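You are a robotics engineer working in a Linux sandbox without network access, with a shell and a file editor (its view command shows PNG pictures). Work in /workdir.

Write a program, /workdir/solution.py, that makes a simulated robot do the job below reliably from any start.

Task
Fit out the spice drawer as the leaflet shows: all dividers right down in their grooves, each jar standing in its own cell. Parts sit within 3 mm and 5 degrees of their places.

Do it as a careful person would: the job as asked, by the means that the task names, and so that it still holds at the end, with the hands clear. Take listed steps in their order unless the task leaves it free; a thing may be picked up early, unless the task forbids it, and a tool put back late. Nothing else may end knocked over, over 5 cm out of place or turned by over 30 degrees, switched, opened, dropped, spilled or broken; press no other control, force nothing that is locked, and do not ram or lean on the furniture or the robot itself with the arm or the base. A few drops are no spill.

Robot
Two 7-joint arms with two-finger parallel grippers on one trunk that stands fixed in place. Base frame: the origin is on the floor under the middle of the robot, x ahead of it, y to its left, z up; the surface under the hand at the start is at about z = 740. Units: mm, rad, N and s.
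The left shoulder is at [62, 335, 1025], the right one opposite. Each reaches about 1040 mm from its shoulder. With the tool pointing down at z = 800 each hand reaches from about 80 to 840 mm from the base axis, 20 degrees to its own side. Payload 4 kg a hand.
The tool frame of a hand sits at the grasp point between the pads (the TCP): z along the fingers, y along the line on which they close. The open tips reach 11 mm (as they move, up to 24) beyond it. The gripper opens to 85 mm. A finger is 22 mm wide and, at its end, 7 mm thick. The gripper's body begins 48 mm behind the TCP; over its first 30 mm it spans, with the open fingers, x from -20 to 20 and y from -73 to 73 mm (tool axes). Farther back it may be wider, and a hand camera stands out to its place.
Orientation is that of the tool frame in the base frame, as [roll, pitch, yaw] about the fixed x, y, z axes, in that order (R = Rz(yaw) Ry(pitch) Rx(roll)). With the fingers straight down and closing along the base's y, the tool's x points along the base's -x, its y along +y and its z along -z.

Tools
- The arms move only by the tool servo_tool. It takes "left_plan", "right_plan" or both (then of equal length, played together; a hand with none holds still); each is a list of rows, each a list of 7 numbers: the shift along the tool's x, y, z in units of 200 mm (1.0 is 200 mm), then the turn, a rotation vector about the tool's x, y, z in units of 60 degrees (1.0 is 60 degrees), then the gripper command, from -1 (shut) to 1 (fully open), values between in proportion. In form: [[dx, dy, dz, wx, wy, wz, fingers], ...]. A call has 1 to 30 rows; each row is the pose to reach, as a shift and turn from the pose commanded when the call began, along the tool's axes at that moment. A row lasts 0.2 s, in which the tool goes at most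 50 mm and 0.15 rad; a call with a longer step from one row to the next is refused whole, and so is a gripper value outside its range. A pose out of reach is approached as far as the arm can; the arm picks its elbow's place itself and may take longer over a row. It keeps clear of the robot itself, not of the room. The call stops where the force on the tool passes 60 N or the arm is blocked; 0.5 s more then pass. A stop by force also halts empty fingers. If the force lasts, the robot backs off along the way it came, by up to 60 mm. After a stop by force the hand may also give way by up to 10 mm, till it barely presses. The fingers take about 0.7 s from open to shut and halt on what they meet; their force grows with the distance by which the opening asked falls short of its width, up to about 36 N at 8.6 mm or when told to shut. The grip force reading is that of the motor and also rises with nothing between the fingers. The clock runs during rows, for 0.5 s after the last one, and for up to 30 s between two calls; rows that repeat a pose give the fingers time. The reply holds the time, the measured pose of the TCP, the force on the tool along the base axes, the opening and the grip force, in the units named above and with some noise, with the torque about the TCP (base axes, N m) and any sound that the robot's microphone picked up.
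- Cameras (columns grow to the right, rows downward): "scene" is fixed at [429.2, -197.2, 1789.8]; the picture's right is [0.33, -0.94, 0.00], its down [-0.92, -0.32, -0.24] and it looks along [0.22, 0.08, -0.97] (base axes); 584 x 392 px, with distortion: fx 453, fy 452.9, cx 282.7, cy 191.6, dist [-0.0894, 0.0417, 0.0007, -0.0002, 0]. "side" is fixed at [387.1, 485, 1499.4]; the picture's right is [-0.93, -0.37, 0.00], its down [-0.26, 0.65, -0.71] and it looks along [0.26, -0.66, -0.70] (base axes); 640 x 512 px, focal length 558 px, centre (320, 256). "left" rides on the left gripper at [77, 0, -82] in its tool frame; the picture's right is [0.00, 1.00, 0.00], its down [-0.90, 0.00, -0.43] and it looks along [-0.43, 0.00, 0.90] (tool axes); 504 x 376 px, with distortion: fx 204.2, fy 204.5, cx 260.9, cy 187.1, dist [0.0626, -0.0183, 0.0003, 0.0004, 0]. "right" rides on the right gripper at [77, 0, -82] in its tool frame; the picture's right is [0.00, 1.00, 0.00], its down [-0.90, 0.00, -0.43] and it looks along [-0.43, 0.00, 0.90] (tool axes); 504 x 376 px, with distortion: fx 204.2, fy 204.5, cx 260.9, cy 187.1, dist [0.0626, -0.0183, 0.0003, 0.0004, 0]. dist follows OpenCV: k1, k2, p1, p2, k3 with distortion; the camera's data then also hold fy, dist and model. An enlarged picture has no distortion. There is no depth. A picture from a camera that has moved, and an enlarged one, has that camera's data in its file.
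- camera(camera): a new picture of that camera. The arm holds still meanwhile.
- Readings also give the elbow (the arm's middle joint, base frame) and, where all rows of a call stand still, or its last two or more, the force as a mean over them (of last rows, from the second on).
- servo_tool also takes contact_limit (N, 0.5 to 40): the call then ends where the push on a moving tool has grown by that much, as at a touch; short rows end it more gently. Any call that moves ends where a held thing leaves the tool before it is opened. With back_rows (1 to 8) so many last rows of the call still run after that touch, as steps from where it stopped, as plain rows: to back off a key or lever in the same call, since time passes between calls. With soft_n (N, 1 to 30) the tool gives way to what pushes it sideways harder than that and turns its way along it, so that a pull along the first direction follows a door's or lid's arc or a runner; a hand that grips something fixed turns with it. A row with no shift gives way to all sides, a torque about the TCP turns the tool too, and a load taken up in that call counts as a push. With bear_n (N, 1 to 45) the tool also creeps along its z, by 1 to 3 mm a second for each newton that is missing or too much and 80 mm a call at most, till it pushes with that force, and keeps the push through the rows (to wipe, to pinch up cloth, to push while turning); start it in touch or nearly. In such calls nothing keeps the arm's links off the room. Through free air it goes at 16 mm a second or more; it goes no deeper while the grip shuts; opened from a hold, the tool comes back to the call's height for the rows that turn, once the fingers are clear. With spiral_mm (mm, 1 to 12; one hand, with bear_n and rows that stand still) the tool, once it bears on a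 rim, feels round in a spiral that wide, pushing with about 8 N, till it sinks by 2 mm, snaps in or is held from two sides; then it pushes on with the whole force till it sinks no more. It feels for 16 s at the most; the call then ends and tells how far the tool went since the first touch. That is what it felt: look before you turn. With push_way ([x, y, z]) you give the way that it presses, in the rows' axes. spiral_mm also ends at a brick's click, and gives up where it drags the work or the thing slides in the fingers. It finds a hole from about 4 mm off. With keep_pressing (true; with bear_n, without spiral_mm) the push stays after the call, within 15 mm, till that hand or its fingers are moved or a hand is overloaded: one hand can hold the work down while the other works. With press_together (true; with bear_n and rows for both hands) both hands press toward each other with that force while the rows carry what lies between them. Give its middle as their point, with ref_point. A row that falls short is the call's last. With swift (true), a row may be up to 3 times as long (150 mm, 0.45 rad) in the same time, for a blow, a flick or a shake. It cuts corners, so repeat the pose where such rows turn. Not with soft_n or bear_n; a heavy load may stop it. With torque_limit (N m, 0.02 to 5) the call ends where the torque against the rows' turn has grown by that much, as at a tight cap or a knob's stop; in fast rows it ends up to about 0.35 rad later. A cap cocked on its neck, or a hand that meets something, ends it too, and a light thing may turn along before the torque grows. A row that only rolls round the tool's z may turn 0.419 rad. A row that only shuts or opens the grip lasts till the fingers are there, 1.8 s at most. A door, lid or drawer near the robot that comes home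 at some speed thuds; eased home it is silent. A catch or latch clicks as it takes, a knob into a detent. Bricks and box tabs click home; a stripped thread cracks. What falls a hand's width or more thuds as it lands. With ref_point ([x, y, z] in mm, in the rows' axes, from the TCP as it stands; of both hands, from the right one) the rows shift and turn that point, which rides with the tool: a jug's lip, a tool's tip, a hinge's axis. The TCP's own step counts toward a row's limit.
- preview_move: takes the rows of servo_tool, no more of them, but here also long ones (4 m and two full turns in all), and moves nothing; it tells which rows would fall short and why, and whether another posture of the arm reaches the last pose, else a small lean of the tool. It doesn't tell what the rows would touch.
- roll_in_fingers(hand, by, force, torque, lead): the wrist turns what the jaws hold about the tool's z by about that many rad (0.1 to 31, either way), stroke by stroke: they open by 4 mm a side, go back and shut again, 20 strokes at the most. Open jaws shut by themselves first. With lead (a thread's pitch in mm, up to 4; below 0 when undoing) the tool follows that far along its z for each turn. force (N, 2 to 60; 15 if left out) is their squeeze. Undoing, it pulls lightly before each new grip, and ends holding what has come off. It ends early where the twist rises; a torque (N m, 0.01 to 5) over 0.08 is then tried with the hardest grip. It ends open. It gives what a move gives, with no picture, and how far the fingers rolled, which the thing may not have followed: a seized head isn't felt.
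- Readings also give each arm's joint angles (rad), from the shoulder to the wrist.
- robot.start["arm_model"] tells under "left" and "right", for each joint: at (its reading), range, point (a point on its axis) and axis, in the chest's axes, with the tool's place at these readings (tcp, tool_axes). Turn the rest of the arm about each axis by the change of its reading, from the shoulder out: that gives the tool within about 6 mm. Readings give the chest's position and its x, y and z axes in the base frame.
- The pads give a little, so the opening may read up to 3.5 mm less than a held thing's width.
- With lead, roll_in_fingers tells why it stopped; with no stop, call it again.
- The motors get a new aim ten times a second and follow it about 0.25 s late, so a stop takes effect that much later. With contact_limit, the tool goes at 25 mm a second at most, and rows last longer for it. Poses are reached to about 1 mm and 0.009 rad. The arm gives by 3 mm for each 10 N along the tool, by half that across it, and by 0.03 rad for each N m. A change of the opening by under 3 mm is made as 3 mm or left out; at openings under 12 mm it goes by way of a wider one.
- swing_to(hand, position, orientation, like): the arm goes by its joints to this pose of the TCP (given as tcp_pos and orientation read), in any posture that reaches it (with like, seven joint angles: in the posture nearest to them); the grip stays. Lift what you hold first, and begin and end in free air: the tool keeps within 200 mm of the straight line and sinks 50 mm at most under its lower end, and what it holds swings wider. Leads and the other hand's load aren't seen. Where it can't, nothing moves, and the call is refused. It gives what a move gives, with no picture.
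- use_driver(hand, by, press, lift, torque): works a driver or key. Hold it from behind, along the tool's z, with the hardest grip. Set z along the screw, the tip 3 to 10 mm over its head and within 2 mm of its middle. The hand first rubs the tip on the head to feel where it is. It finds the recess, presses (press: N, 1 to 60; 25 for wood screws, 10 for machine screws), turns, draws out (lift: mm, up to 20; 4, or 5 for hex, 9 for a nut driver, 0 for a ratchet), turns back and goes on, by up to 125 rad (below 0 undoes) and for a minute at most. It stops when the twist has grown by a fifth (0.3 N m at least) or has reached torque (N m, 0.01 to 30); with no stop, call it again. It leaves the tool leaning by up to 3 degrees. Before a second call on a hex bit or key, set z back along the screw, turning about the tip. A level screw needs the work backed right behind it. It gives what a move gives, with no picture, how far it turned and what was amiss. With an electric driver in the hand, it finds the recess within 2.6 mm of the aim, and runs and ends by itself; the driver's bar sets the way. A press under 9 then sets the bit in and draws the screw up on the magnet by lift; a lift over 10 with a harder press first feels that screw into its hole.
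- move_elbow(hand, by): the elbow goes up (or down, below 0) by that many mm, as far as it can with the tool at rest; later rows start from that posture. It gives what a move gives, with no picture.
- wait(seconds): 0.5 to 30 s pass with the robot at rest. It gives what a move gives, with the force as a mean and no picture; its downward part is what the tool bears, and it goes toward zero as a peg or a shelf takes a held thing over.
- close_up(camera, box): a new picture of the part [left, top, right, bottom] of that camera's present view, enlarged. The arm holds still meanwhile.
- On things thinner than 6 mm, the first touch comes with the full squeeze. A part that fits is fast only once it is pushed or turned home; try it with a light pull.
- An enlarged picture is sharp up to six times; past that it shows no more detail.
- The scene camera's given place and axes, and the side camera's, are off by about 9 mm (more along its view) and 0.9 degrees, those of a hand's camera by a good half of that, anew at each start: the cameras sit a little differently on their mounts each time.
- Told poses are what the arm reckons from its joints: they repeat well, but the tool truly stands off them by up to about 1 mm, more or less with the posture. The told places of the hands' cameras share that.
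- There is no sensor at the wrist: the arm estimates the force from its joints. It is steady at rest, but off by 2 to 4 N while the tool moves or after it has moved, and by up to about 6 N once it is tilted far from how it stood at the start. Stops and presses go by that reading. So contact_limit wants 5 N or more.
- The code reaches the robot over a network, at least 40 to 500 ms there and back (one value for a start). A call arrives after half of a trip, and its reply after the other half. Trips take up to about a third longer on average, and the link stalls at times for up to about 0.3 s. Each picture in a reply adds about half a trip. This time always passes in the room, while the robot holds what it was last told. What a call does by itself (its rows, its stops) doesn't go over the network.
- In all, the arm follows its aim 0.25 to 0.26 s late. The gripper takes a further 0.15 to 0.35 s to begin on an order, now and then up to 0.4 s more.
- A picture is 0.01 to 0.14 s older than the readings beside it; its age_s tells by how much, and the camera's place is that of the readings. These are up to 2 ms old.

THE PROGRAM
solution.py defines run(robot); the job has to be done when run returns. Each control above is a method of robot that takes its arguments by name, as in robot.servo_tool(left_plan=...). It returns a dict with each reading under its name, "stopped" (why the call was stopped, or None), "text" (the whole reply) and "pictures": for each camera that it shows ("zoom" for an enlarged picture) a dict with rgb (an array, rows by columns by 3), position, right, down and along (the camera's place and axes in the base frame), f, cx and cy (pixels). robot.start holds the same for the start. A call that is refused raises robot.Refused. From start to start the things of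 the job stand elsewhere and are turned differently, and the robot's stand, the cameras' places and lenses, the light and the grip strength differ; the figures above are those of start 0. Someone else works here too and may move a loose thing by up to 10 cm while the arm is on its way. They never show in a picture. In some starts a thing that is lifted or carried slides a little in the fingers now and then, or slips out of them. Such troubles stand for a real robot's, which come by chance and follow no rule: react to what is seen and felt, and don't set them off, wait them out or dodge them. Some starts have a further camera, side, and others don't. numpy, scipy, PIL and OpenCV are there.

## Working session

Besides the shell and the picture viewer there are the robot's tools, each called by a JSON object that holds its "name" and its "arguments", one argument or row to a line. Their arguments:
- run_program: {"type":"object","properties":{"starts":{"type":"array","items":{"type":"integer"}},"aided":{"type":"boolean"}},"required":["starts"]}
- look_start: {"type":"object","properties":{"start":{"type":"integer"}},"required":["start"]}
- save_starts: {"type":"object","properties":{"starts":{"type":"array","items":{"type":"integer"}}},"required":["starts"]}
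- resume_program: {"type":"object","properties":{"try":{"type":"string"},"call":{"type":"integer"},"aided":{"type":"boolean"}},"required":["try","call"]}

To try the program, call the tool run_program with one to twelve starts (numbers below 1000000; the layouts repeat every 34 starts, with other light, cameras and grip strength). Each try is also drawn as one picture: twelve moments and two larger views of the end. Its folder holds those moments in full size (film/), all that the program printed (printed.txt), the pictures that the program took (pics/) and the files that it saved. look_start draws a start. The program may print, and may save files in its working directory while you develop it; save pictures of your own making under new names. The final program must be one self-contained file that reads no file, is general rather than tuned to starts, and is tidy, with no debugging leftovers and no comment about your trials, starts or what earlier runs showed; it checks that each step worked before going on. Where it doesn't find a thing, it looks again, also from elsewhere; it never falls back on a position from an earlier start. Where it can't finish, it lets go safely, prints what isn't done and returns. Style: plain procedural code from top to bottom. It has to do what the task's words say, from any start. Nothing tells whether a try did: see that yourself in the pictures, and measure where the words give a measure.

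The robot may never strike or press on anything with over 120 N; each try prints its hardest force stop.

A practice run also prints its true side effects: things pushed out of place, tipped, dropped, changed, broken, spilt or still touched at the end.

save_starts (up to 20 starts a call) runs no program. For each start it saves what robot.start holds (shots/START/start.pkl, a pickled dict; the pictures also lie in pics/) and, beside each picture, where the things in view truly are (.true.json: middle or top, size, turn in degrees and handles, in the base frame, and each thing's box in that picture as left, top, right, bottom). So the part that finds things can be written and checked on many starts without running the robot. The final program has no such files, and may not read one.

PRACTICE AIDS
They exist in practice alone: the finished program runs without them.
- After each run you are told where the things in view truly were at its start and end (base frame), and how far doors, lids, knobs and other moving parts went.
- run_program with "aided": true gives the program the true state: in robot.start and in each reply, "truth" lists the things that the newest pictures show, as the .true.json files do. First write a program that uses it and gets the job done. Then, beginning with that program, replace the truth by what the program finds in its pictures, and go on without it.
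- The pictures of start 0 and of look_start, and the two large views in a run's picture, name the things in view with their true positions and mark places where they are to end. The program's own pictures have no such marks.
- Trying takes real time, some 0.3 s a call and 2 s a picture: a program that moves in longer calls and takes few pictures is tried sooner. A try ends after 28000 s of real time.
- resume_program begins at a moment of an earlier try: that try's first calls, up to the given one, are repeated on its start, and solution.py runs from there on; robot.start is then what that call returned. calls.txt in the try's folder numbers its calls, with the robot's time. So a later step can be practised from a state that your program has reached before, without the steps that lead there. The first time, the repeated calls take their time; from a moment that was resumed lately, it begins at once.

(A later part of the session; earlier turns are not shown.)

{"name": "run_program", "arguments": {
  "starts": [100,101,102,103,104,105,106,107,108,109],
  "aided": false
}}

```text
start 100: the program ran to its end; ended at 880 s after 395 calls; force stops 0; side effects: none; picture: runs/032_start100/film.png
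truly, at the start (base frame, mm): spice drawer middle [603.0, -78.0, 800.0], turned -90.0 degrees; long divider middle [597.0, 122.0, 782.0], turned 0.0 degrees; long divider middle [596.0, 165.0, 782.0], turned 0.0 degrees; long divider middle [596.0, 208.0, 782.0], turned 0.0 degrees; short divider middle [600.0, -278.0, 782.0], turned 0.0 degrees; short divider middle [600.0, -321.0, 782.0], turned 0.0 degrees; short divider middle [600.0, -364.0, 782.0], turned 0.0 degrees; short divider middle [601.0, -407.0, 782.0], turned 0.0 degrees; chili jar middle [709.0, 275.0, 799.0], turned -110.0 degrees; mustard jar middle [632.0, 292.0, 799.0], turned -113.0 degrees; parsley jar middle [557.0, 274.0, 799.0], turned -86.0 degrees; pepper jar middle [481.0, 273.0, 799.0], turned -74.0 degrees; spice drawer kit board middle [598.0, -78.0, 754.0], turned -90.0 degrees
truly, at the end (base frame, mm): spice drawer middle [603.0, -78.0, 800.0], turned -89.0 degrees; long divider middle [624.0, -77.0, 794.0], turned -89.0 degrees; long divider middle [677.0, -77.0, 794.0], turned -89.0 degrees; long divider middle [570.0, -78.0, 794.0], turned -89.0 degrees; short divider middle [624.0, -158.0, 794.0], turned 1.0 degrees; short divider middle [623.0, -50.0, 794.0], turned 1.0 degrees; short divider middle [623.0, 3.0, 794.0], turned 1.0 degrees; short divider middle [624.0, -104.0, 794.0], turned 1.0 degrees; chili jar middle [702.0, 32.0, 811.0], turned -112.0 degrees; mustard jar middle [703.0, -22.0, 811.0], turned -162.0 degrees; parsley jar middle [704.0, -76.0, 811.0], turned -139.0 degrees; pepper jar middle [706.0, -131.0, 811.0], turned -138.0 degrees
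The drawer is fitted out.

start 101: the program ran to its end; ended at 2287 s after 768 calls; force stops 0; side effects: spice pepper on the floor; picture: runs/032_start101/film.png
truly, at the start (base frame, mm): spice drawer middle [688.0, -66.0, 800.0], turned -173.0 degrees; long divider middle [692.0, 130.0, 782.0], turned 3.0 degrees; long divider middle [690.0, 173.0, 782.0], turned 3.0 degrees; long divider middle [688.0, 216.0, 782.0], turned 3.0 degrees; short divider middle [713.0, -269.0, 782.0], turned 3.0 degrees; short divider middle [715.0, -312.0, 782.0], turned 3.0 degrees; short divider middle [717.0, -355.0, 782.0], turned 3.0 degrees; short divider middle [719.0, -398.0, 782.0], turned 3.0 degrees; chili jar middle [798.0, 288.0, 799.0], turned -107.0 degrees; mustard jar middle [722.0, 284.0, 799.0], turned -95.0 degrees; parsley jar middle [646.0, 280.0, 799.0], turned -83.0 degrees; pepper jar middle [570.0, 276.0, 799.0], turned -71.0 degrees
truly, at the end (base frame, mm): spice drawer middle [691.0, -69.0, 800.0], turned -176.0 degrees; long divider middle [692.0, -88.0, 794.0], turned 4.0 degrees; long divider middle [696.0, -142.0, 794.0], turned 4.0 degrees; long divider middle [688.0, -34.0, 794.0], turned 4.0 degrees; short divider middle [665.0, -90.0, 794.0], turned 94.0 degrees; short divider middle [773.0, -82.0, 794.0], turned 94.0 degrees; short divider middle [719.0, -86.0, 794.0], turned 94.0 degrees; short divider middle [612.0, -94.0, 794.0], turned 94.0 degrees; chili jar middle [804.0, -162.0, 811.0], turned -120.0 degrees; mustard jar middle [751.0, -167.0, 811.0], turned -122.0 degrees; parsley jar middle [697.0, -170.0, 811.0], turned -98.0 degrees; pepper jar middle [277.0, 229.0, 22.0], turned 79.0 degrees
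Setback: the left hand did not get through its move (stopped in row 5 (left hand): the held thing left the tool; the commanded pose is now the measured one).
Setback: the other hand does not see the drawer where it should be.
Setback: the left hand did not get through its move (stopped in row 8 (left hand): the held thing left the tool; the commanded pose is now the measured one).
Setback: no pepper part can be taken to its place.
Setback: no pepper part can be taken to its place.
Setback: the left hand did not get through its move (the arm fell short).
Setback: no pepper part can be taken to its place.
Not done: pepper jar

start 102: the program ran to its end; ended at 823 s after 387 calls; force stops 0; side effects: none; picture: runs/032_start102/film.png
truly, at the start (base frame, mm): spice drawer middle [608.0, -152.0, 800.0], turned -2.0 degrees; long divider middle [638.0, 37.0, 782.0], turned 3.0 degrees; long divider middle [636.0, 80.0, 782.0], turned 3.0 degrees; long divider middle [634.0, 123.0, 782.0], turned 3.0 degrees; short divider middle [658.0, -363.0, 782.0], turned 3.0 degrees; short divider middle [660.0, -406.0, 782.0], turned 3.0 degrees; short divider middle [662.0, -449.0, 782.0], turned 3.0 degrees; short divider middle [664.0, -492.0, 782.0], turned 3.0 degrees; chili jar middle [745.0, 194.0, 799.0], turned -107.0 degrees; mustard jar middle [669.0, 190.0, 799.0], turned -95.0 degrees; parsley jar middle [593.0, 187.0, 799.0], turned -83.0 degrees; pepper jar middle [505.0, 165.0, 799.0], turned 113.0 degrees; spice drawer kit board middle [648.0, -163.0, 754.0], turned -87.0 degrees
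truly, at the end (base frame, mm): spice drawer middle [608.0, -152.0, 800.0], turned -2.0 degrees; long divider middle [608.0, -131.0, 794.0], turned -2.0 degrees; long divider middle [610.0, -77.0, 794.0], turned -2.0 degrees; long divider middle [607.0, -185.0, 794.0], turned -2.0 degrees; short divider middle [527.0, -129.0, 794.0], turned 88.0 degrees; short divider middle [581.0, -131.0, 794.0], turned 88.0 degrees; short divider middle [635.0, -132.0, 794.0], turned 88.0 degrees; short divider middle [690.0, -134.0, 794.0], turned 88.0 degrees; chili jar middle [503.0, -49.0, 811.0], turned -123.0 degrees; mustard jar middle [555.0, -49.0, 811.0], turned -118.0 degrees; parsley jar middle [611.0, -50.0, 811.0], turned -107.0 degrees; pepper jar middle [664.0, -53.0, 811.0], turned 119.0 degrees
The drawer is fitted out.

start 103: the program ran to its end; ended at 783 s after 417 calls; force stops 0; side effects: none; picture: runs/032_start103/film.png
truly, at the start (base frame, mm): spice drawer middle [704.0, -100.0, 800.0], turned -89.0 degrees; long divider middle [695.0, 100.0, 782.0], turned 1.0 degrees; long divider middle [694.0, 143.0, 782.0], turned 1.0 degrees; long divider middle [693.0, 186.0, 782.0], turned 1.0 degrees; short divider middle [703.0, -300.0, 782.0], turned 1.0 degrees; short divider middle [704.0, -343.0, 782.0], turned 1.0 degrees; short divider middle [705.0, -386.0, 782.0], turned 1.0 degrees; short divider middle [706.0, -429.0, 782.0], turned 1.0 degrees; chili jar middle [814.0, 236.0, 799.0], turned 84.0 degrees; mustard jar middle [730.0, 253.0, 799.0], turned -97.0 degrees; parsley jar middle [654.0, 251.0, 799.0], turned -85.0 degrees; pepper jar middle [558.0, 267.0, 799.0], turned 55.0 degrees; spice drawer kit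 board middle [699.0, -100.0, 754.0], turned -89.0 degrees
truly, at the end (base frame, mm): spice drawer middle [699.0, -99.0, 800.0], turned -89.0 degrees; long divider middle [773.0, -97.0, 794.0], turned 91.0 degrees; long divider middle [719.0, -98.0, 794.0], turned -89.0 degrees; long divider middle [665.0, -99.0, 794.0], turned -89.0 degrees; short divider middle [719.0, -125.0, 794.0], turned 1.0 degrees; short divider middle [717.0, -18.0, 794.0], turned 1.0 degrees; short divider middle [718.0, -72.0, 794.0], turned 1.0 degrees; short divider middle [720.0, -179.0, 794.0], turned 1.0 degrees; chili jar middle [798.0, 12.0, 811.0], turned 85.0 degrees; mustard jar middle [799.0, -42.0, 811.0], turned -144.0 degrees; parsley jar middle [801.0, -96.0, 811.0], turned -133.0 degrees; pepper jar middle [801.0, -151.0, 811.0], turned 73.0 degrees
The drawer is fitted out.

start 104: the program ran to its end; ended at 669 s after 392 calls; force stops 0; side effects: none; picture: runs/032_start104/film.png
truly, at the start (base frame, mm): spice drawer middle [670.0, -91.0, 800.0], turned -79.0 degrees; long divider middle [638.0, 112.0, 782.0], turned -1.0 degrees; long divider middle [639.0, 155.0, 782.0], turned -1.0 degrees; long divider middle [640.0, 198.0, 782.0], turned -1.0 degrees; short divider middle [632.0, -288.0, 782.0], turned -1.0 degrees; short divider middle [631.0, -331.0, 782.0], turned -1.0 degrees; short divider middle [631.0, -374.0, 782.0], turned -1.0 degrees; short divider middle [630.0, -417.0, 782.0], turned -1.0 degrees; chili jar middle [755.0, 262.0, 799.0], turned -111.0 degrees; mustard jar middle [679.0, 263.0, 799.0], turned -99.0 degrees; parsley jar middle [603.0, 264.0, 799.0], turned -87.0 degrees; pepper jar middle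 [519.0, 245.0, 799.0], turned -8.0 degrees; spice drawer kit board middle [635.0, -88.0, 754.0], turned -91.0 degrees
truly, at the end (base frame, mm): spice drawer middle [671.0, -91.0, 800.0], turned -79.0 degrees; long divider middle [637.0, -97.0, 794.0], turned -79.0 degrees; long divider middle [690.0, -87.0, 794.0], turned -79.0 degrees; long divider middle [743.0, -77.0, 794.0], turned -79.0 degrees; short divider middle [705.0, -167.0, 794.0], turned 11.0 degrees; short divider middle [675.0, -8.0, 794.0], turned 11.0 degrees; short divider middle [685.0, -61.0, 794.0], turned 11.0 degrees; short divider middle [695.0, -113.0, 794.0], turned 11.0 degrees; chili jar middle [750.0, 33.0, 811.0], turned -110.0 degrees; mustard jar middle [760.0, -18.0, 811.0], turned -151.0 degrees; parsley jar middle [769.0, -72.0, 811.0], turned -139.0 degrees; pepper jar middle [780.0, -124.0, 811.0], turned -40.0 degrees
The drawer is fitted out.

start 105: the program ran to its end; ended at 763 s after 413 calls; force stops 0; side effects: none; picture: runs/032_start105/film.png
truly, at the start (base frame, mm): spice drawer middle [692.0, 30.0, 800.0], turned 174.0 degrees; long divider middle [743.0, 234.0, 782.0], turned -2.0 degrees; long divider middle [744.0, 277.0, 782.0], turned -2.0 degrees; long divider middle [746.0, 320.0, 782.0], turned -2.0 degrees; short divider middle [729.0, -165.0, 782.0], turned -2.0 degrees; short divider middle [727.0, -208.0, 782.0], turned -2.0 degrees; short divider middle [726.0, -251.0, 782.0], turned -2.0 degrees; short divider middle [724.0, -294.0, 782.0], turned -2.0 degrees; chili jar middle [862.0, 382.0, 799.0], turned -112.0 degrees; mustard jar middle [786.0, 385.0, 799.0], turned -100.0 degrees; parsley jar middle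 [710.0, 388.0, 799.0], turned -88.0 degrees; pepper jar middle [634.0, 390.0, 799.0], turned -76.0 degrees
truly, at the end (base frame, mm): spice drawer middle [692.0, 29.0, 800.0], turned 173.0 degrees; long divider middle [690.0, 9.0, 794.0], turned -7.0 degrees; long divider middle [683.0, -44.0, 794.0], turned -7.0 degrees; long divider middle [696.0, 63.0, 794.0], turned -7.0 degrees; short divider middle [609.0, 19.0, 794.0], turned 83.0 degrees; short divider middle [663.0, 13.0, 794.0], turned 83.0 degrees; short divider middle [716.0, 6.0, 794.0], turned 83.0 degrees; short divider middle [770.0, 0.0, 794.0], turned 83.0 degrees; chili jar middle [786.0, -81.0, 811.0], turned -150.0 degrees; mustard jar middle [732.0, -77.0, 811.0], turned -109.0 degrees; parsley jar middle [680.0, -72.0, 811.0], turned -89.0 degrees; pepper jar middle [626.0, -64.0, 811.0], turned -85.0 degrees
The drawer is fitted out.

start 106: the program ran to its end; ended at 2994 s after 854 calls; force stops 0; side effects: spice pepper on the floor; picture: runs/032_start106/film.png
truly, at the start (base frame, mm): spice drawer middle [708.0, -153.0, 800.0], turned 96.0 degrees; long divider middle [738.0, 30.0, 782.0], turned 3.0 degrees; long divider middle [736.0, 73.0, 782.0], turned 3.0 degrees; long divider middle [734.0, 116.0, 782.0], turned 3.0 degrees; short divider middle [759.0, -369.0, 782.0], turned 3.0 degrees; short divider middle [762.0, -412.0, 782.0], turned 3.0 degrees; short divider middle [764.0, -455.0, 782.0], turned 3.0 degrees; short divider middle [766.0, -498.0, 782.0], turned 3.0 degrees; chili jar middle [844.0, 188.0, 799.0], turned -107.0 degrees; mustard jar middle [753.0, 200.0, 799.0], turned -89.0 degrees; parsley jar middle [692.0, 180.0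, 799.0], turned -83.0 degrees; pepper jar middle [616.0, 176.0, 799.0], turned -71.0 degrees
truly, at the end (base frame, mm): spice drawer middle [692.0, -157.0, 800.0], turned 96.0 degrees; long divider middle [672.0, -159.0, 794.0], turned -84.0 degrees; long divider middle [619.0, -165.0, 794.0], turned -84.0 degrees; long divider middle [726.0, -153.0, 794.0], turned 96.0 degrees; short divider middle [681.0, -239.0, 794.0], turned 6.0 degrees; short divider middle [675.0, -186.0, 794.0], turned 6.0 degrees; short divider middle [669.0, -132.0, 794.0], turned 6.0 degrees; short divider middle [664.0, -78.0, 794.0], turned 6.0 degrees; chili jar middle [603.0, -275.0, 811.0], turned -163.0 degrees; mustard jar middle [599.0, -222.0, 811.0], turned -141.0 degrees; parsley jar middle [591.0, -168.0, 811.0], turned -141.0 degrees; pepper jar middle [767.0, 111.0, 52.0], turned 139.0 degrees
Setback: the left hand did not get through its move (stopped in row 6 (left hand): the held thing left the tool; the commanded pose is now the measured one).
Setback: no pepper part can be taken to its place.
Setback: no pepper part can be taken to its place.
Setback: no pepper part can be taken to its place.
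Setback: no pepper part can be taken to its place.
Setback: no pepper part can be taken to its place.
Not done: pepper jar

start 107: the program ran to its end; ended at 698 s after 376 calls; force stops 0; side effects: none; picture: runs/032_start107/film.png
truly, at the start (base frame, mm): spice drawer middle [538.0, -30.0, 800.0], turned -93.0 degrees; long divider middle [582.0, 171.0, 782.0], turned 3.0 degrees; long divider middle [580.0, 214.0, 782.0], turned 3.0 degrees; long divider middle [577.0, 257.0, 782.0], turned 3.0 degrees; short divider middle [605.0, -229.0, 782.0], turned 3.0 degrees; short divider middle [608.0, -272.0, 782.0], turned 3.0 degrees; short divider middle [610.0, -314.0, 782.0], turned 3.0 degrees; short divider middle [613.0, -357.0, 782.0], turned 3.0 degrees; chili jar middle [687.0, 329.0, 799.0], turned -107.0 degrees; mustard jar middle [611.0, 325.0, 799.0], turned -95.0 degrees; parsley jar middle [535.0, 320.0, 799.0], turned -83.0 degrees; pepper jar middle [464.0, 296.0, 799.0], turned 138.0 degrees; spice drawer kit board middle [594.0, -29.0, 754.0], turned -87.0 degrees
truly, at the end (base frame, mm): spice drawer middle [538.0, -30.0, 800.0], turned -93.0 degrees; long divider middle [558.0, -31.0, 794.0], turned -93.0 degrees; long divider middle [611.0, -33.0, 794.0], turned -93.0 degrees; long divider middle [504.0, -28.0, 794.0], turned -93.0 degrees; short divider middle [553.0, -111.0, 794.0], turned -3.0 degrees; short divider middle [559.0, -3.0, 794.0], turned -3.0 degrees; short divider middle [562.0, 51.0, 794.0], turned -3.0 degrees; short divider middle [557.0, -57.0, 794.0], turned -3.0 degrees; chili jar middle [644.0, 74.0, 811.0], turned -109.0 degrees; mustard jar middle [641.0, 21.0, 811.0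], turned -161.0 degrees; parsley jar middle [639.0, -35.0, 811.0], turned -148.0 degrees; pepper jar middle [636.0, -88.0, 811.0], turned 73.0 degrees
The drawer is fitted out.

start 108: the program ran to its end; ended at 819 s after 405 calls; force stops 0; side effects: none; picture: runs/032_start108/film.png
truly, at the start (base frame, mm): spice drawer middle [695.0, -18.0, 800.0], turned -88.0 degrees; long divider middle [684.0, 182.0, 782.0], turned 2.0 degrees; long divider middle [682.0, 225.0, 782.0], turned 2.0 degrees; long divider middle [681.0, 268.0, 782.0], turned 2.0 degrees; short divider middle [697.0, -218.0, 782.0], turned 2.0 degrees; short divider middle [698.0, -261.0, 782.0], turned 2.0 degrees; short divider middle [700.0, -304.0, 782.0], turned 2.0 degrees; short divider middle [701.0, -347.0, 782.0], turned 2.0 degrees; chili jar middle [793.0, 337.0, 799.0], turned -108.0 degrees; mustard jar middle [713.0, 352.0, 799.0], turned 15.0 degrees; parsley jar middle [641.0, 332.0, 799.0], turned -84.0 degrees; pepper jar middle [565.0, 330.0, 799.0], turned -72.0 degrees
truly, at the end (base frame, mm): spice drawer middle [696.0, -19.0, 800.0], turned -89.0 degrees; long divider middle [716.0, -19.0, 794.0], turned -89.0 degrees; long divider middle [770.0, -18.0, 794.0], turned -89.0 degrees; long divider middle [662.0, -20.0, 794.0], turned -89.0 degrees; short divider middle [717.0, -100.0, 794.0], turned 1.0 degrees; short divider middle [714.0, 62.0, 794.0], turned 1.0 degrees; short divider middle [716.0, -46.0, 794.0], turned 1.0 degrees; short divider middle [715.0, 8.0, 794.0], turned 1.0 degrees; chili jar middle [795.0, 92.0, 811.0], turned -107.0 degrees; mustard jar middle [795.0, 37.0, 811.0], turned -47.0 degrees; parsley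 jar middle [797.0, -17.0, 811.0], turned -146.0 degrees; pepper jar middle [798.0, -72.0, 811.0], turned -125.0 degrees
The drawer is fitted out.

start 109: the program ran to its end; ended at 705 s after 402 calls; force stops 0; side effects: none; picture: runs/032_start109/film.png
truly, at the start (base frame, mm): spice drawer middle [693.0, -93.0, 800.0], turned -91.0 degrees; long divider middle [691.0, 107.0, 782.0], turned -1.0 degrees; long divider middle [691.0, 150.0, 782.0], turned -1.0 degrees; long divider middle [692.0, 193.0, 782.0], turned -1.0 degrees; short divider middle [685.0, -293.0, 782.0], turned -1.0 degrees; short divider middle [685.0, -336.0, 782.0], turned -1.0 degrees; short divider middle [684.0, -379.0, 782.0], turned -1.0 degrees; short divider middle [684.0, -422.0, 782.0], turned -1.0 degrees; chili jar middle [817.0, 252.0, 799.0], turned -80.0 degrees; mustard jar middle [731.0, 258.0, 799.0], turned -99.0 degrees; parsley jar middle [655.0, 259.0, 799.0], turned -87.0 degrees; pepper jar middle [579.0, 260.0, 799.0], turned -75.0 degrees; spice drawer kit board middle [688.0, -93.0, 754.0], turned -91.0 degrees
truly, at the end (base frame, mm): spice drawer middle [687.0, -93.0, 800.0], turned -91.0 degrees; long divider middle [761.0, -95.0, 794.0], turned 89.0 degrees; long divider middle [653.0, -93.0, 794.0], turned -91.0 degrees; long divider middle [707.0, -94.0, 794.0], turned -91.0 degrees; short divider middle [707.0, -67.0, 794.0], turned -1.0 degrees; short divider middle [708.0, -13.0, 794.0], turned -1.0 degrees; short divider middle [706.0, -120.0, 794.0], turned -1.0 degrees; short divider middle [705.0, -174.0, 794.0], turned -1.0 degrees; chili jar middle [790.0, 13.0, 811.0], turned -95.0 degrees; mustard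 jar middle [788.0, -40.0, 811.0], turned -151.0 degrees; parsley jar middle [788.0, -94.0, 811.0], turned -131.0 degrees; pepper jar middle [788.0, -149.0, 811.0], turned -39.0 degrees
The drawer is fitted out.
```

```bash
cd /workdir && ls runs/032_start101 runs/032_start101/film; ls runs/032_start101/pics | wc -l; grep -n "left the tool" runs/032_start101/calls.txt runs/032_start106/calls.txt | cut -c1-250; head -5 runs/032_start101/calls.txt | cut -c1-300
```

```text
runs/032_start101:
calls.txt
film
film.png
pics
printed.txt
solution.py

runs/032_start101/film:
00_0s.png
01_57s.png
02_164s.png
03_247s.png
04_403s.png
05_620s.png
06_827s.png
07_1057s.png
08_1325s.png
09_1614s.png
10_1905s.png
11_2287s.png
568
1 1.4 s servo_tool
2 8.7 s swing_to
3 10.1 s servo_tool
4 19.0 s swing_to
5 20.2 s servo_tool
```

View /workdir/runs/032_start101/film.png

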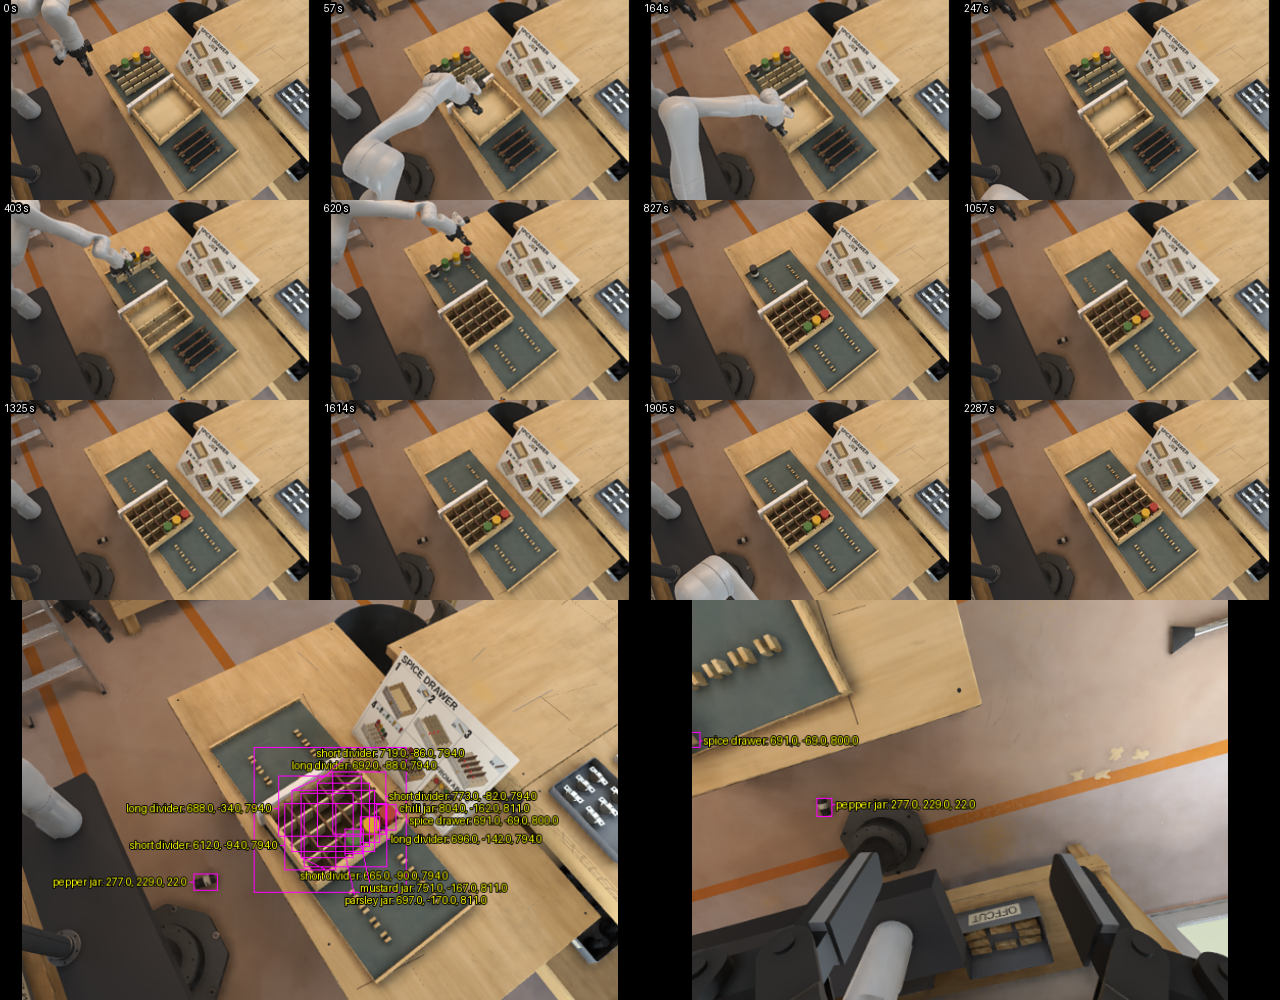

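View /workdir/runs/032_start106/film.png

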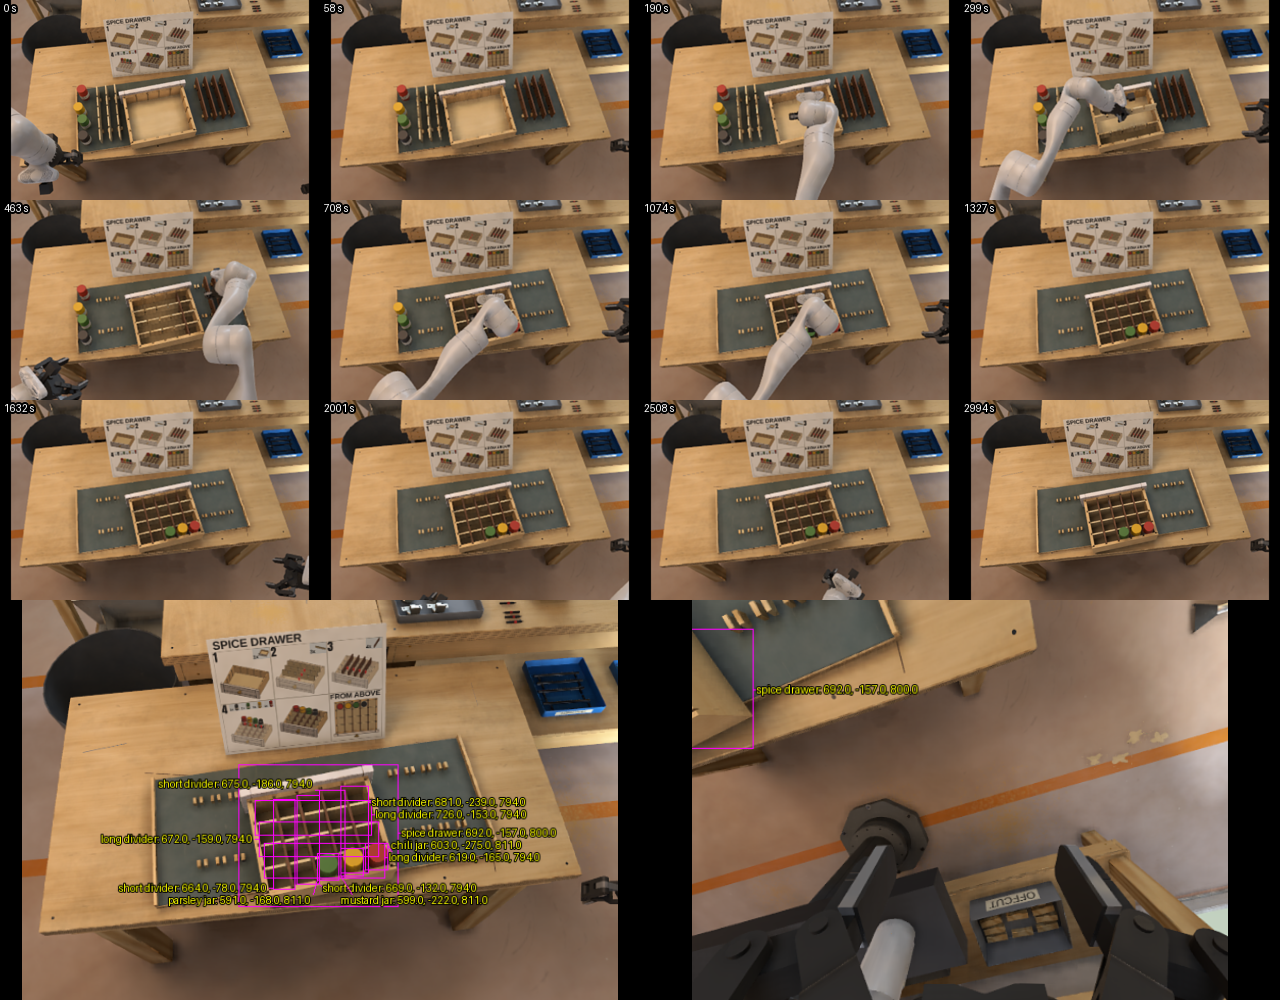

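```bash
cd /workdir && for r in runs/0*; do f=$r/printed.txt; grep -n "the held thing left" $f | grep "mv " | while IFS=: read n rest; do kind=$(head -n $n $f | grep "^== " | tail -1 | awk '{print $2}'); inj=$(sed -n "$((n-1)),$((n+1))p" $f | grep -c INJECTED); echo "$(basename $r) $kind inj=$inj $(echo $rest | sed 's/, /,/g' | sed 's/ err .* F / F /; s/ q \[[^]]*\]//' | cut -c1-130)"; done; done | grep -vE " (long|short) " ; grep -n "SQUEEZE =" old/*/a_head.py old/*.py 2>/dev/null; ls old
```

```text
015_start31 mustard inj=0 mv l 477.4 [713.1,87.1,964.4] hlc [-34,25,0] F [-1.5,0.4,1.0] w 0.0 stopped in row 11 (left hand): the held thing left the tool; t
016_start31 pepper inj=0 mv r 1016.9 [535.9,220.7,971.6] hlc [35,20,0] F [-0.2,0.4,0.1] w 0.0 stopped in row 5 (right hand): the held thing left the tool; 
016_start37 parsley inj=0 mv l 593.1 [690.0,249.4,971.1] hlc [-9,20,0] F [-0.4,-0.9,0.2] w 0.0 stopped in row 8 (left hand): the held thing left the tool; t
018_start33 chili inj=0 mv l 918.7 [792.1,243.3,960.3] hlc [-5,34,0] F [-0.3,-0.2,3.1] w 36.7 stopped in row 15 (left hand): the held thing left the tool;
018_start56 chili inj=0 mv l 781.5 [710.6,223.6,964.8] hlc [0,20,0] F [2.3,-0.1,-1.0] w 37.2 stopped in row 5 (left hand): the held thing left the tool; t
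031_start74 chili inj=0 mv l 2537.9 [701.5,147.1,874.0] hlc [-1,20,0] F [1.0,0.8,0.8] w 37.2 stopped in row 8 (left hand): the held thing left the tool; t
031_start74 pepper inj=0 mv l 2921.4 [581.5,184.0,873.6] hlc [-2,21,0] F [-0.5,0.6,0.8] w 37.2 stopped in row 6 (left hand): the held thing left the tool; 
old/src_021/a_head.py:46:SQUEEZE = 6.5  # and are then told to shut to this much less than its width
old/src_025/a_head.py:48:SQUEEZE = 6.5  # and are then told to shut to this much less than its width
old/src_031/a_head.py:49:SQUEEZE = 6.5  # and are then told to shut to this much less than its width
d_move.py
dev1
src1
src_021
src_025
src_031
src_v2grep: runs/004_start1/printed.txt: No such file or directory
```

```bash
cd /workdir && for s in 101 106; do echo $s; grep -n "camera\|close_up" runs/032_start$s/calls.txt | wc -l; ls runs/032_start$s/pics | grep scene | grep png | tr '\n' ' '; echo; done; sed -n 395,470p runs/032_start106/calls.txt | tr '\n' ';'
```

```text
101
280
000_scene.png 008_scene.png 117_scene.png 459_scene.png 487_scene.png 596_scene.png 699_scene.png 733_scene.png 
106
311
000_scene.png 008_scene.png 445_scene.png 488_scene.png 582_scene.png 676_scene.png 782_scene.png 
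395 841.2 s servo_tool;396 842.4 s servo_tool;397 844.5 s servo_tool;398 846.2 s servo_tool;399 852.1 s servo_tool;400 857.0 s servo_tool;401 857.4 s camera;402 862.3 s servo_tool;403 862.8 s camera;404 868.3 s servo_tool;405 873.2 s servo_tool;406 873.6 s camera;407 879.0 s servo_tool;408 879.6 s camera;409 883.5 s servo_tool;410 883.9 s camera;411 889.5 s servo_tool;412 892.8 s servo_tool;413 893.2 s camera;414 898.7 s servo_tool;415 899.1 s camera;416 903.1 s servo_tool;417 903.5 s camera;418 910.3 s servo_tool;419 913.5 s servo_tool;420 913.9 s camera;421 914.5 s close_up;422 917.0 s servo_tool;423 923.2 s swing_to;424 924.7 s servo_tool;425 927.4 s servo_tool;426 927.8 s camera;427 933.0 s servo_tool;428 933.4 s camera;429 937.3 s servo_tool;430 937.8 s camera;431 973.2 s servo_tool;432 973.7 s camera;433 975.8 s servo_tool;434 983.2 s swing_to;435 988.7 s servo_tool;436 989.2 s camera;437 993.5 s servo_tool;438 993.9 s camera;439 1014.9 s servo_tool;440 1018.3 s swing_to;441 1019.9 s servo_tool;442 1020.4 s camera;443 1026.8 s servo_tool;444 1027.2 s camera;445 1032.4 s servo_tool;446 1033.0 s camera;447 1038.0 s servo_tool;448 1038.4 s camera;449 1042.4 s servo_tool;450 1042.8 s camera;451 1048.4 s servo_tool;452 1052.5 s servo_tool;453 1052.9 s camera;454 1058.4 s servo_tool;455 1058.8 s camera;456 1062.7 s servo_tool;457 1063.2 s camera;458 1067.9 s servo_tool;459 1074.2 s servo_tool;460 1074.6 s camera;461 1075.2 s close_up;462 1080.6 s servo_tool;463 1084.0 s servo_tool;464 1084.6 s camera;465 1090.3 s servo_tool;466 1090.9 s camera;467 1094.8 s servo_tool;468 1095.2 s camera;469 1131.7 s servo_tool;470 1136.6 s servo_tool;
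```

```bash
cd /workdir && sed -n 372,403p runs/032_start106/calls.txt | tr '\n' ';'; echo; ls runs/032_start106/pics | grep png | awk '$0>="425" && $0<"450"' | tr '\n' ' '; echo; ls runs/032_start101/pics | grep png | awk '$0>="440" && $0<"462"' | tr '\n' ' '; echo; sed -n 385,420p runs/032_start101/calls.txt | tr '\n' ';'; grep -n "the held thing left" -B6 -A12 runs/031_start74/printed.txt | sed 's/, /,/g' | sed 's/ q \[[^]]*\]//' | cut -c1-170 | grep -A30 -B8 "2537.9\|2921.4" | head -70
```

```text
372 799.4 s camera;373 800.1 s close_up;374 802.4 s servo_tool;375 805.5 s servo_tool;376 806.0 s camera;377 806.7 s close_up;378 810.2 s servo_tool;379 811.4 s servo_tool;380 813.5 s servo_tool;381 813.9 s camera;382 814.6 s close_up;383 816.7 s servo_tool;384 820.3 s servo_tool;385 820.7 s camera;386 821.5 s close_up;387 825.6 s servo_tool;388 826.1 s camera;389 828.6 s servo_tool;390 831.7 s servo_tool;391 832.1 s camera;392 835.5 s servo_tool;393 837.5 s servo_tool;394 839.0 s servo_tool;395 841.2 s servo_tool;396 842.4 s servo_tool;397 844.5 s servo_tool;398 846.2 s servo_tool;399 852.1 s servo_tool;400 857.0 s servo_tool;401 857.4 s camera;402 862.3 s servo_tool;403 862.8 s camera;
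425_zoom.png 428_left.png 429_zoom.png 431_left.png 435_left.png 445_scene.png 447_right.png 
440_zoom.png 443_left.png 444_zoom.png 447_left.png 448_zoom.png 459_scene.png 461_right.png 
385 768.0 s servo_tool;386 768.1 s camera;387 768.3 s close_up;388 774.8 s servo_tool;389 774.9 s camera;390 776.9 s servo_tool;391 779.7 s servo_tool;392 779.7 s camera;393 782.7 s servo_tool;394 784.8 s servo_tool;395 786.0 s servo_tool;396 790.5 s servo_tool;397 790.6 s camera;398 790.8 s close_up;399 794.9 s servo_tool;400 795.7 s servo_tool;401 795.8 s camera;402 796.0 s close_up;403 798.3 s servo_tool;404 801.1 s servo_tool;405 801.1 s camera;406 801.3 s close_up;407 811.2 s servo_tool;408 812.0 s servo_tool;409 812.8 s servo_tool;410 815.3 s servo_tool;411 816.0 s servo_tool;412 817.6 s servo_tool;413 819.0 s servo_tool;414 822.5 s servo_tool;415 827.1 s servo_tool;416 827.2 s camera;417 832.4 s servo_tool;418 832.5 s camera;419 837.5 s servo_tool;420 840.9 s servo_tool;441-  drawer 0.93 vs last [6.4,-1.8,-2.8,0.1,0.0,0.2] vs true [-0.6,-0.6,-0.3,0.1,0.0,-0.5]
--
1194-   mv l 2528.3 [789.9,337.5,888.8] hlc [-1,19,0] err [-0.6,-0.1,-0.1] [-2,-1,2] F [2.5,-0.2,2.2] w 55.2 15  
1195-   pic 267 left pick chili
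1196-  close chili [792.7,337.5,844.8,-0.1,0.5,-0.9] 0.96 true [0.8,-0.5,-0.8] tilt 0
1197-   mv l 2532.1 [789.8,337.2,834.2] hlc [-1,19,0] err [-0.9,-0.3,-0.2] [-2,-2,0] F [1.2,0.3,0.3] w 55.2 10  
1198-   mv l 2534.0 [789.7,337.0,834.3] hlc [-1,19,0] err [-1.0,-0.5,-0.1] [-4,-3,1] F [0.9,0.0,0.6] w 43.7   
1199-   mv l 2535.5 [790.2,337.8,859.0] hlc [-1,19,0] err [-0.5,0.3,-0.4] [-4,-2,0] F [0.5,0.0,-0.5] w 43.7   
1200:   mv l 2537.9 [701.5,147.1,874.0] hlc [-1,20,0] err [14.3,87.2,-89.2] [-12,-7,28] F [1.0,0.8,0.8] w 37.2  stopped in row 8 (left hand): the held thing left the tool
1201-   !CHANGED chili jar [674.0,183.0,776.0] yaw -67.0 tilt 90 [745.0,807.0] from [793.0,337.0,799.0]
1202:Setback: the left hand did not get through its move (stopped in row 8 (left hand): the held thing left the tool; the commanded pose is now the measured one).
1203-TROUBLE 2537.9 held chili
1204-   mv l 2539.1 [701.5,147.0,874.1] hlc [-1,20,0] err [0.0,-0.1,-0.4] [0,0,0] F [1.1,0.4,1.1] w 37.2   
1205-   mv l 2540.8 [701.6,146.8,875.2] hlc [-1,20,0] err [0.1,-0.3,0.7] [0,0,0] F [1.1,0.5,0.6] w 46.3   
1206-   mv l 2542.5 [701.4,147.0,929.6] hlc [-1,20,0] err [-0.1,-0.2,0.1] [-2,0,0] F [1.9,0.5,0.6] w 46.3   
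1207-   mv l 2548.4 [399.9,619.8,1050.2] hlc [17,6,0] err [-0.1,-0.2,0.2] [1,1,2] F [0.9,-0.1,0.5] w 85.2   
1208-   mv r 2554.8 [400.4,-619.9,1049.6] hlc [-17,6,0] err [0.4,0.1,-0.4] [-1,3,-5] F [-0.4,1.4,2.3] w 85.2 swing  
1209-   mv r 2556.3 [400.0,-620.1,1050.4] hlc [-17,6,0] err [0.0,-0.1,0.4] [3,-2,4] F [-0.2,2.0,2.4] w 85.2   
1210-   pic 268 scene find
1211-  drawer 0.99 vs last [-7.3,1.5,25.0,-0.1,0.2,-0.3] vs true [-8.5,0.6,24.7,-0.1,0.2,-0.3]
1212-   mv r 2562.4 [551.4,-42.5,966.6] hlc [0,23,0] err [1.8,-0.2,0.8] [1,0,6] F [0.3,1.2,1.2] w 85.2   
1213-   pic 269 right calib
1214-  drawer 1.0 vs last [8.2,-1.5,-2.8,0.1,-0.0,0.4] vs true [-0.2,-0.8,-0.3,0.1,-0.0,0.1]
--
1449-   mv l 2912.3 [560.8,329.3,886.2] hlc [-2,21,0] err [-0.5,-0.7,-0.4] [1,2,0] F [1.1,1.1,-1.2] w 54.7 15  
1450-   pic 327 left pick pepper
1451-  close pepper [563.9,330.2,843.5,0.0,-0.3,-1.9] 0.88 true [0.9,-0.2,0.5] tilt 0
1452-   mv l 2916.1 [561.3,330.0,832.5] hlc [-2,21,0] err [-0.8,-0.3,-0.6] [2,5,2] F [1.4,1.0,-0.6] w 54.7 10  
1453-   mv l 2917.9 [561.6,329.9,833.2] hlc [-2,21,0] err [-0.5,-0.4,0.1] [2,5,2] F [1.2,0.7,-0.8] w 43.9   
1454-   mv l 2919.4 [562.0,330.8,858.1] hlc [-2,21,0] err [-0.1,0.5,-0.0] [2,5,2] F [1.6,1.3,-0.9] w 43.9   
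1455:   mv l 2921.4 [581.5,184.0,873.6] hlc [-2,21,0] err [-110.1,284.0,-89.6] [347,7,-936] F [-0.5,0.6,0.8] w 37.2  stopped in row 6 (left hand): the held thing left the
1456-   !CHANGED pepper jar [265.0,229.0,51.0] yaw -179.0 tilt 154 [1.0,102.0] from [565.0,330.0,799.0]
1457:Setback: the left hand did not get through its move (stopped in row 6 (left hand): the held thing left the tool; the commanded pose is now the measured one).
1458-TROUBLE 2921.4 held pepper
1459-   mv l 2922.7 [581.5,184.1,873.6] hlc [-2,21,0] err [0.0,0.1,-0.5] [-2,0,0] F [-0.7,0.6,0.4] w 37.2   {'heard': 'thud'}
1460-   !CHANGED pepper jar [223.0,329.0,22.0] yaw 63.0 tilt 90 [-5.0,50.0] from [265.0,229.0,51.0]
1461-   mv l 2924.5 [581.3,184.0,874.3] hlc [-2,21,0] err [-0.2,0.0,0.2] [-2,0,0] F [-0.8,0.6,-0.3] w 46.3   
1462-   !CHANGED pepper jar [228.0,338.0,22.0] yaw 63.0 tilt 90 [-9.0,53.0] from [223.0,329.0,22.0]
1463-   mv l 2926.2 [581.2,183.8,929.7] hlc [-2,21,0] err [-0.3,-0.1,0.6] [-1,1,0] F [1.3,0.9,-1.2] w 46.3   
1464-   mv l 2931.3 [399.9,619.9,1050.9] hlc [17,6,0] err [-0.1,-0.1,0.9] [-1,-2,-4] F [2.2,0.2,-0.2] w 85.2   
1465-   mv r 2937.3 [399.6,-620.2,1049.8] hlc [-17,6,0] err [-0.4,-0.2,-0.2] [0,1,4] F [-0.5,2.6,1.6] w 85.2 swing  
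1466-   mv r 2938.8 [399.9,-620.0,1050.3] hlc [-17,6,0] err [-0.1,0.0,0.3] [-1,1,-7] F [-0.4,2.1,1.6] w 85.2   
1467-   pic 328 scene find
1468-  drawer 0.97 vs last [-7.3,1.7,25.2,-0.1,0.2,-0.3] vs true [-8.5,0.6,24.7,-0.1,0.2,-0.3]
1469-   mv r 2944.7 [547.3,-41.7,965.3] hlc [0,23,0] err [-2.3,0.7,-0.5] [5,-2,-3] F [-0.2,1.6,0.8] w 85.2   
```

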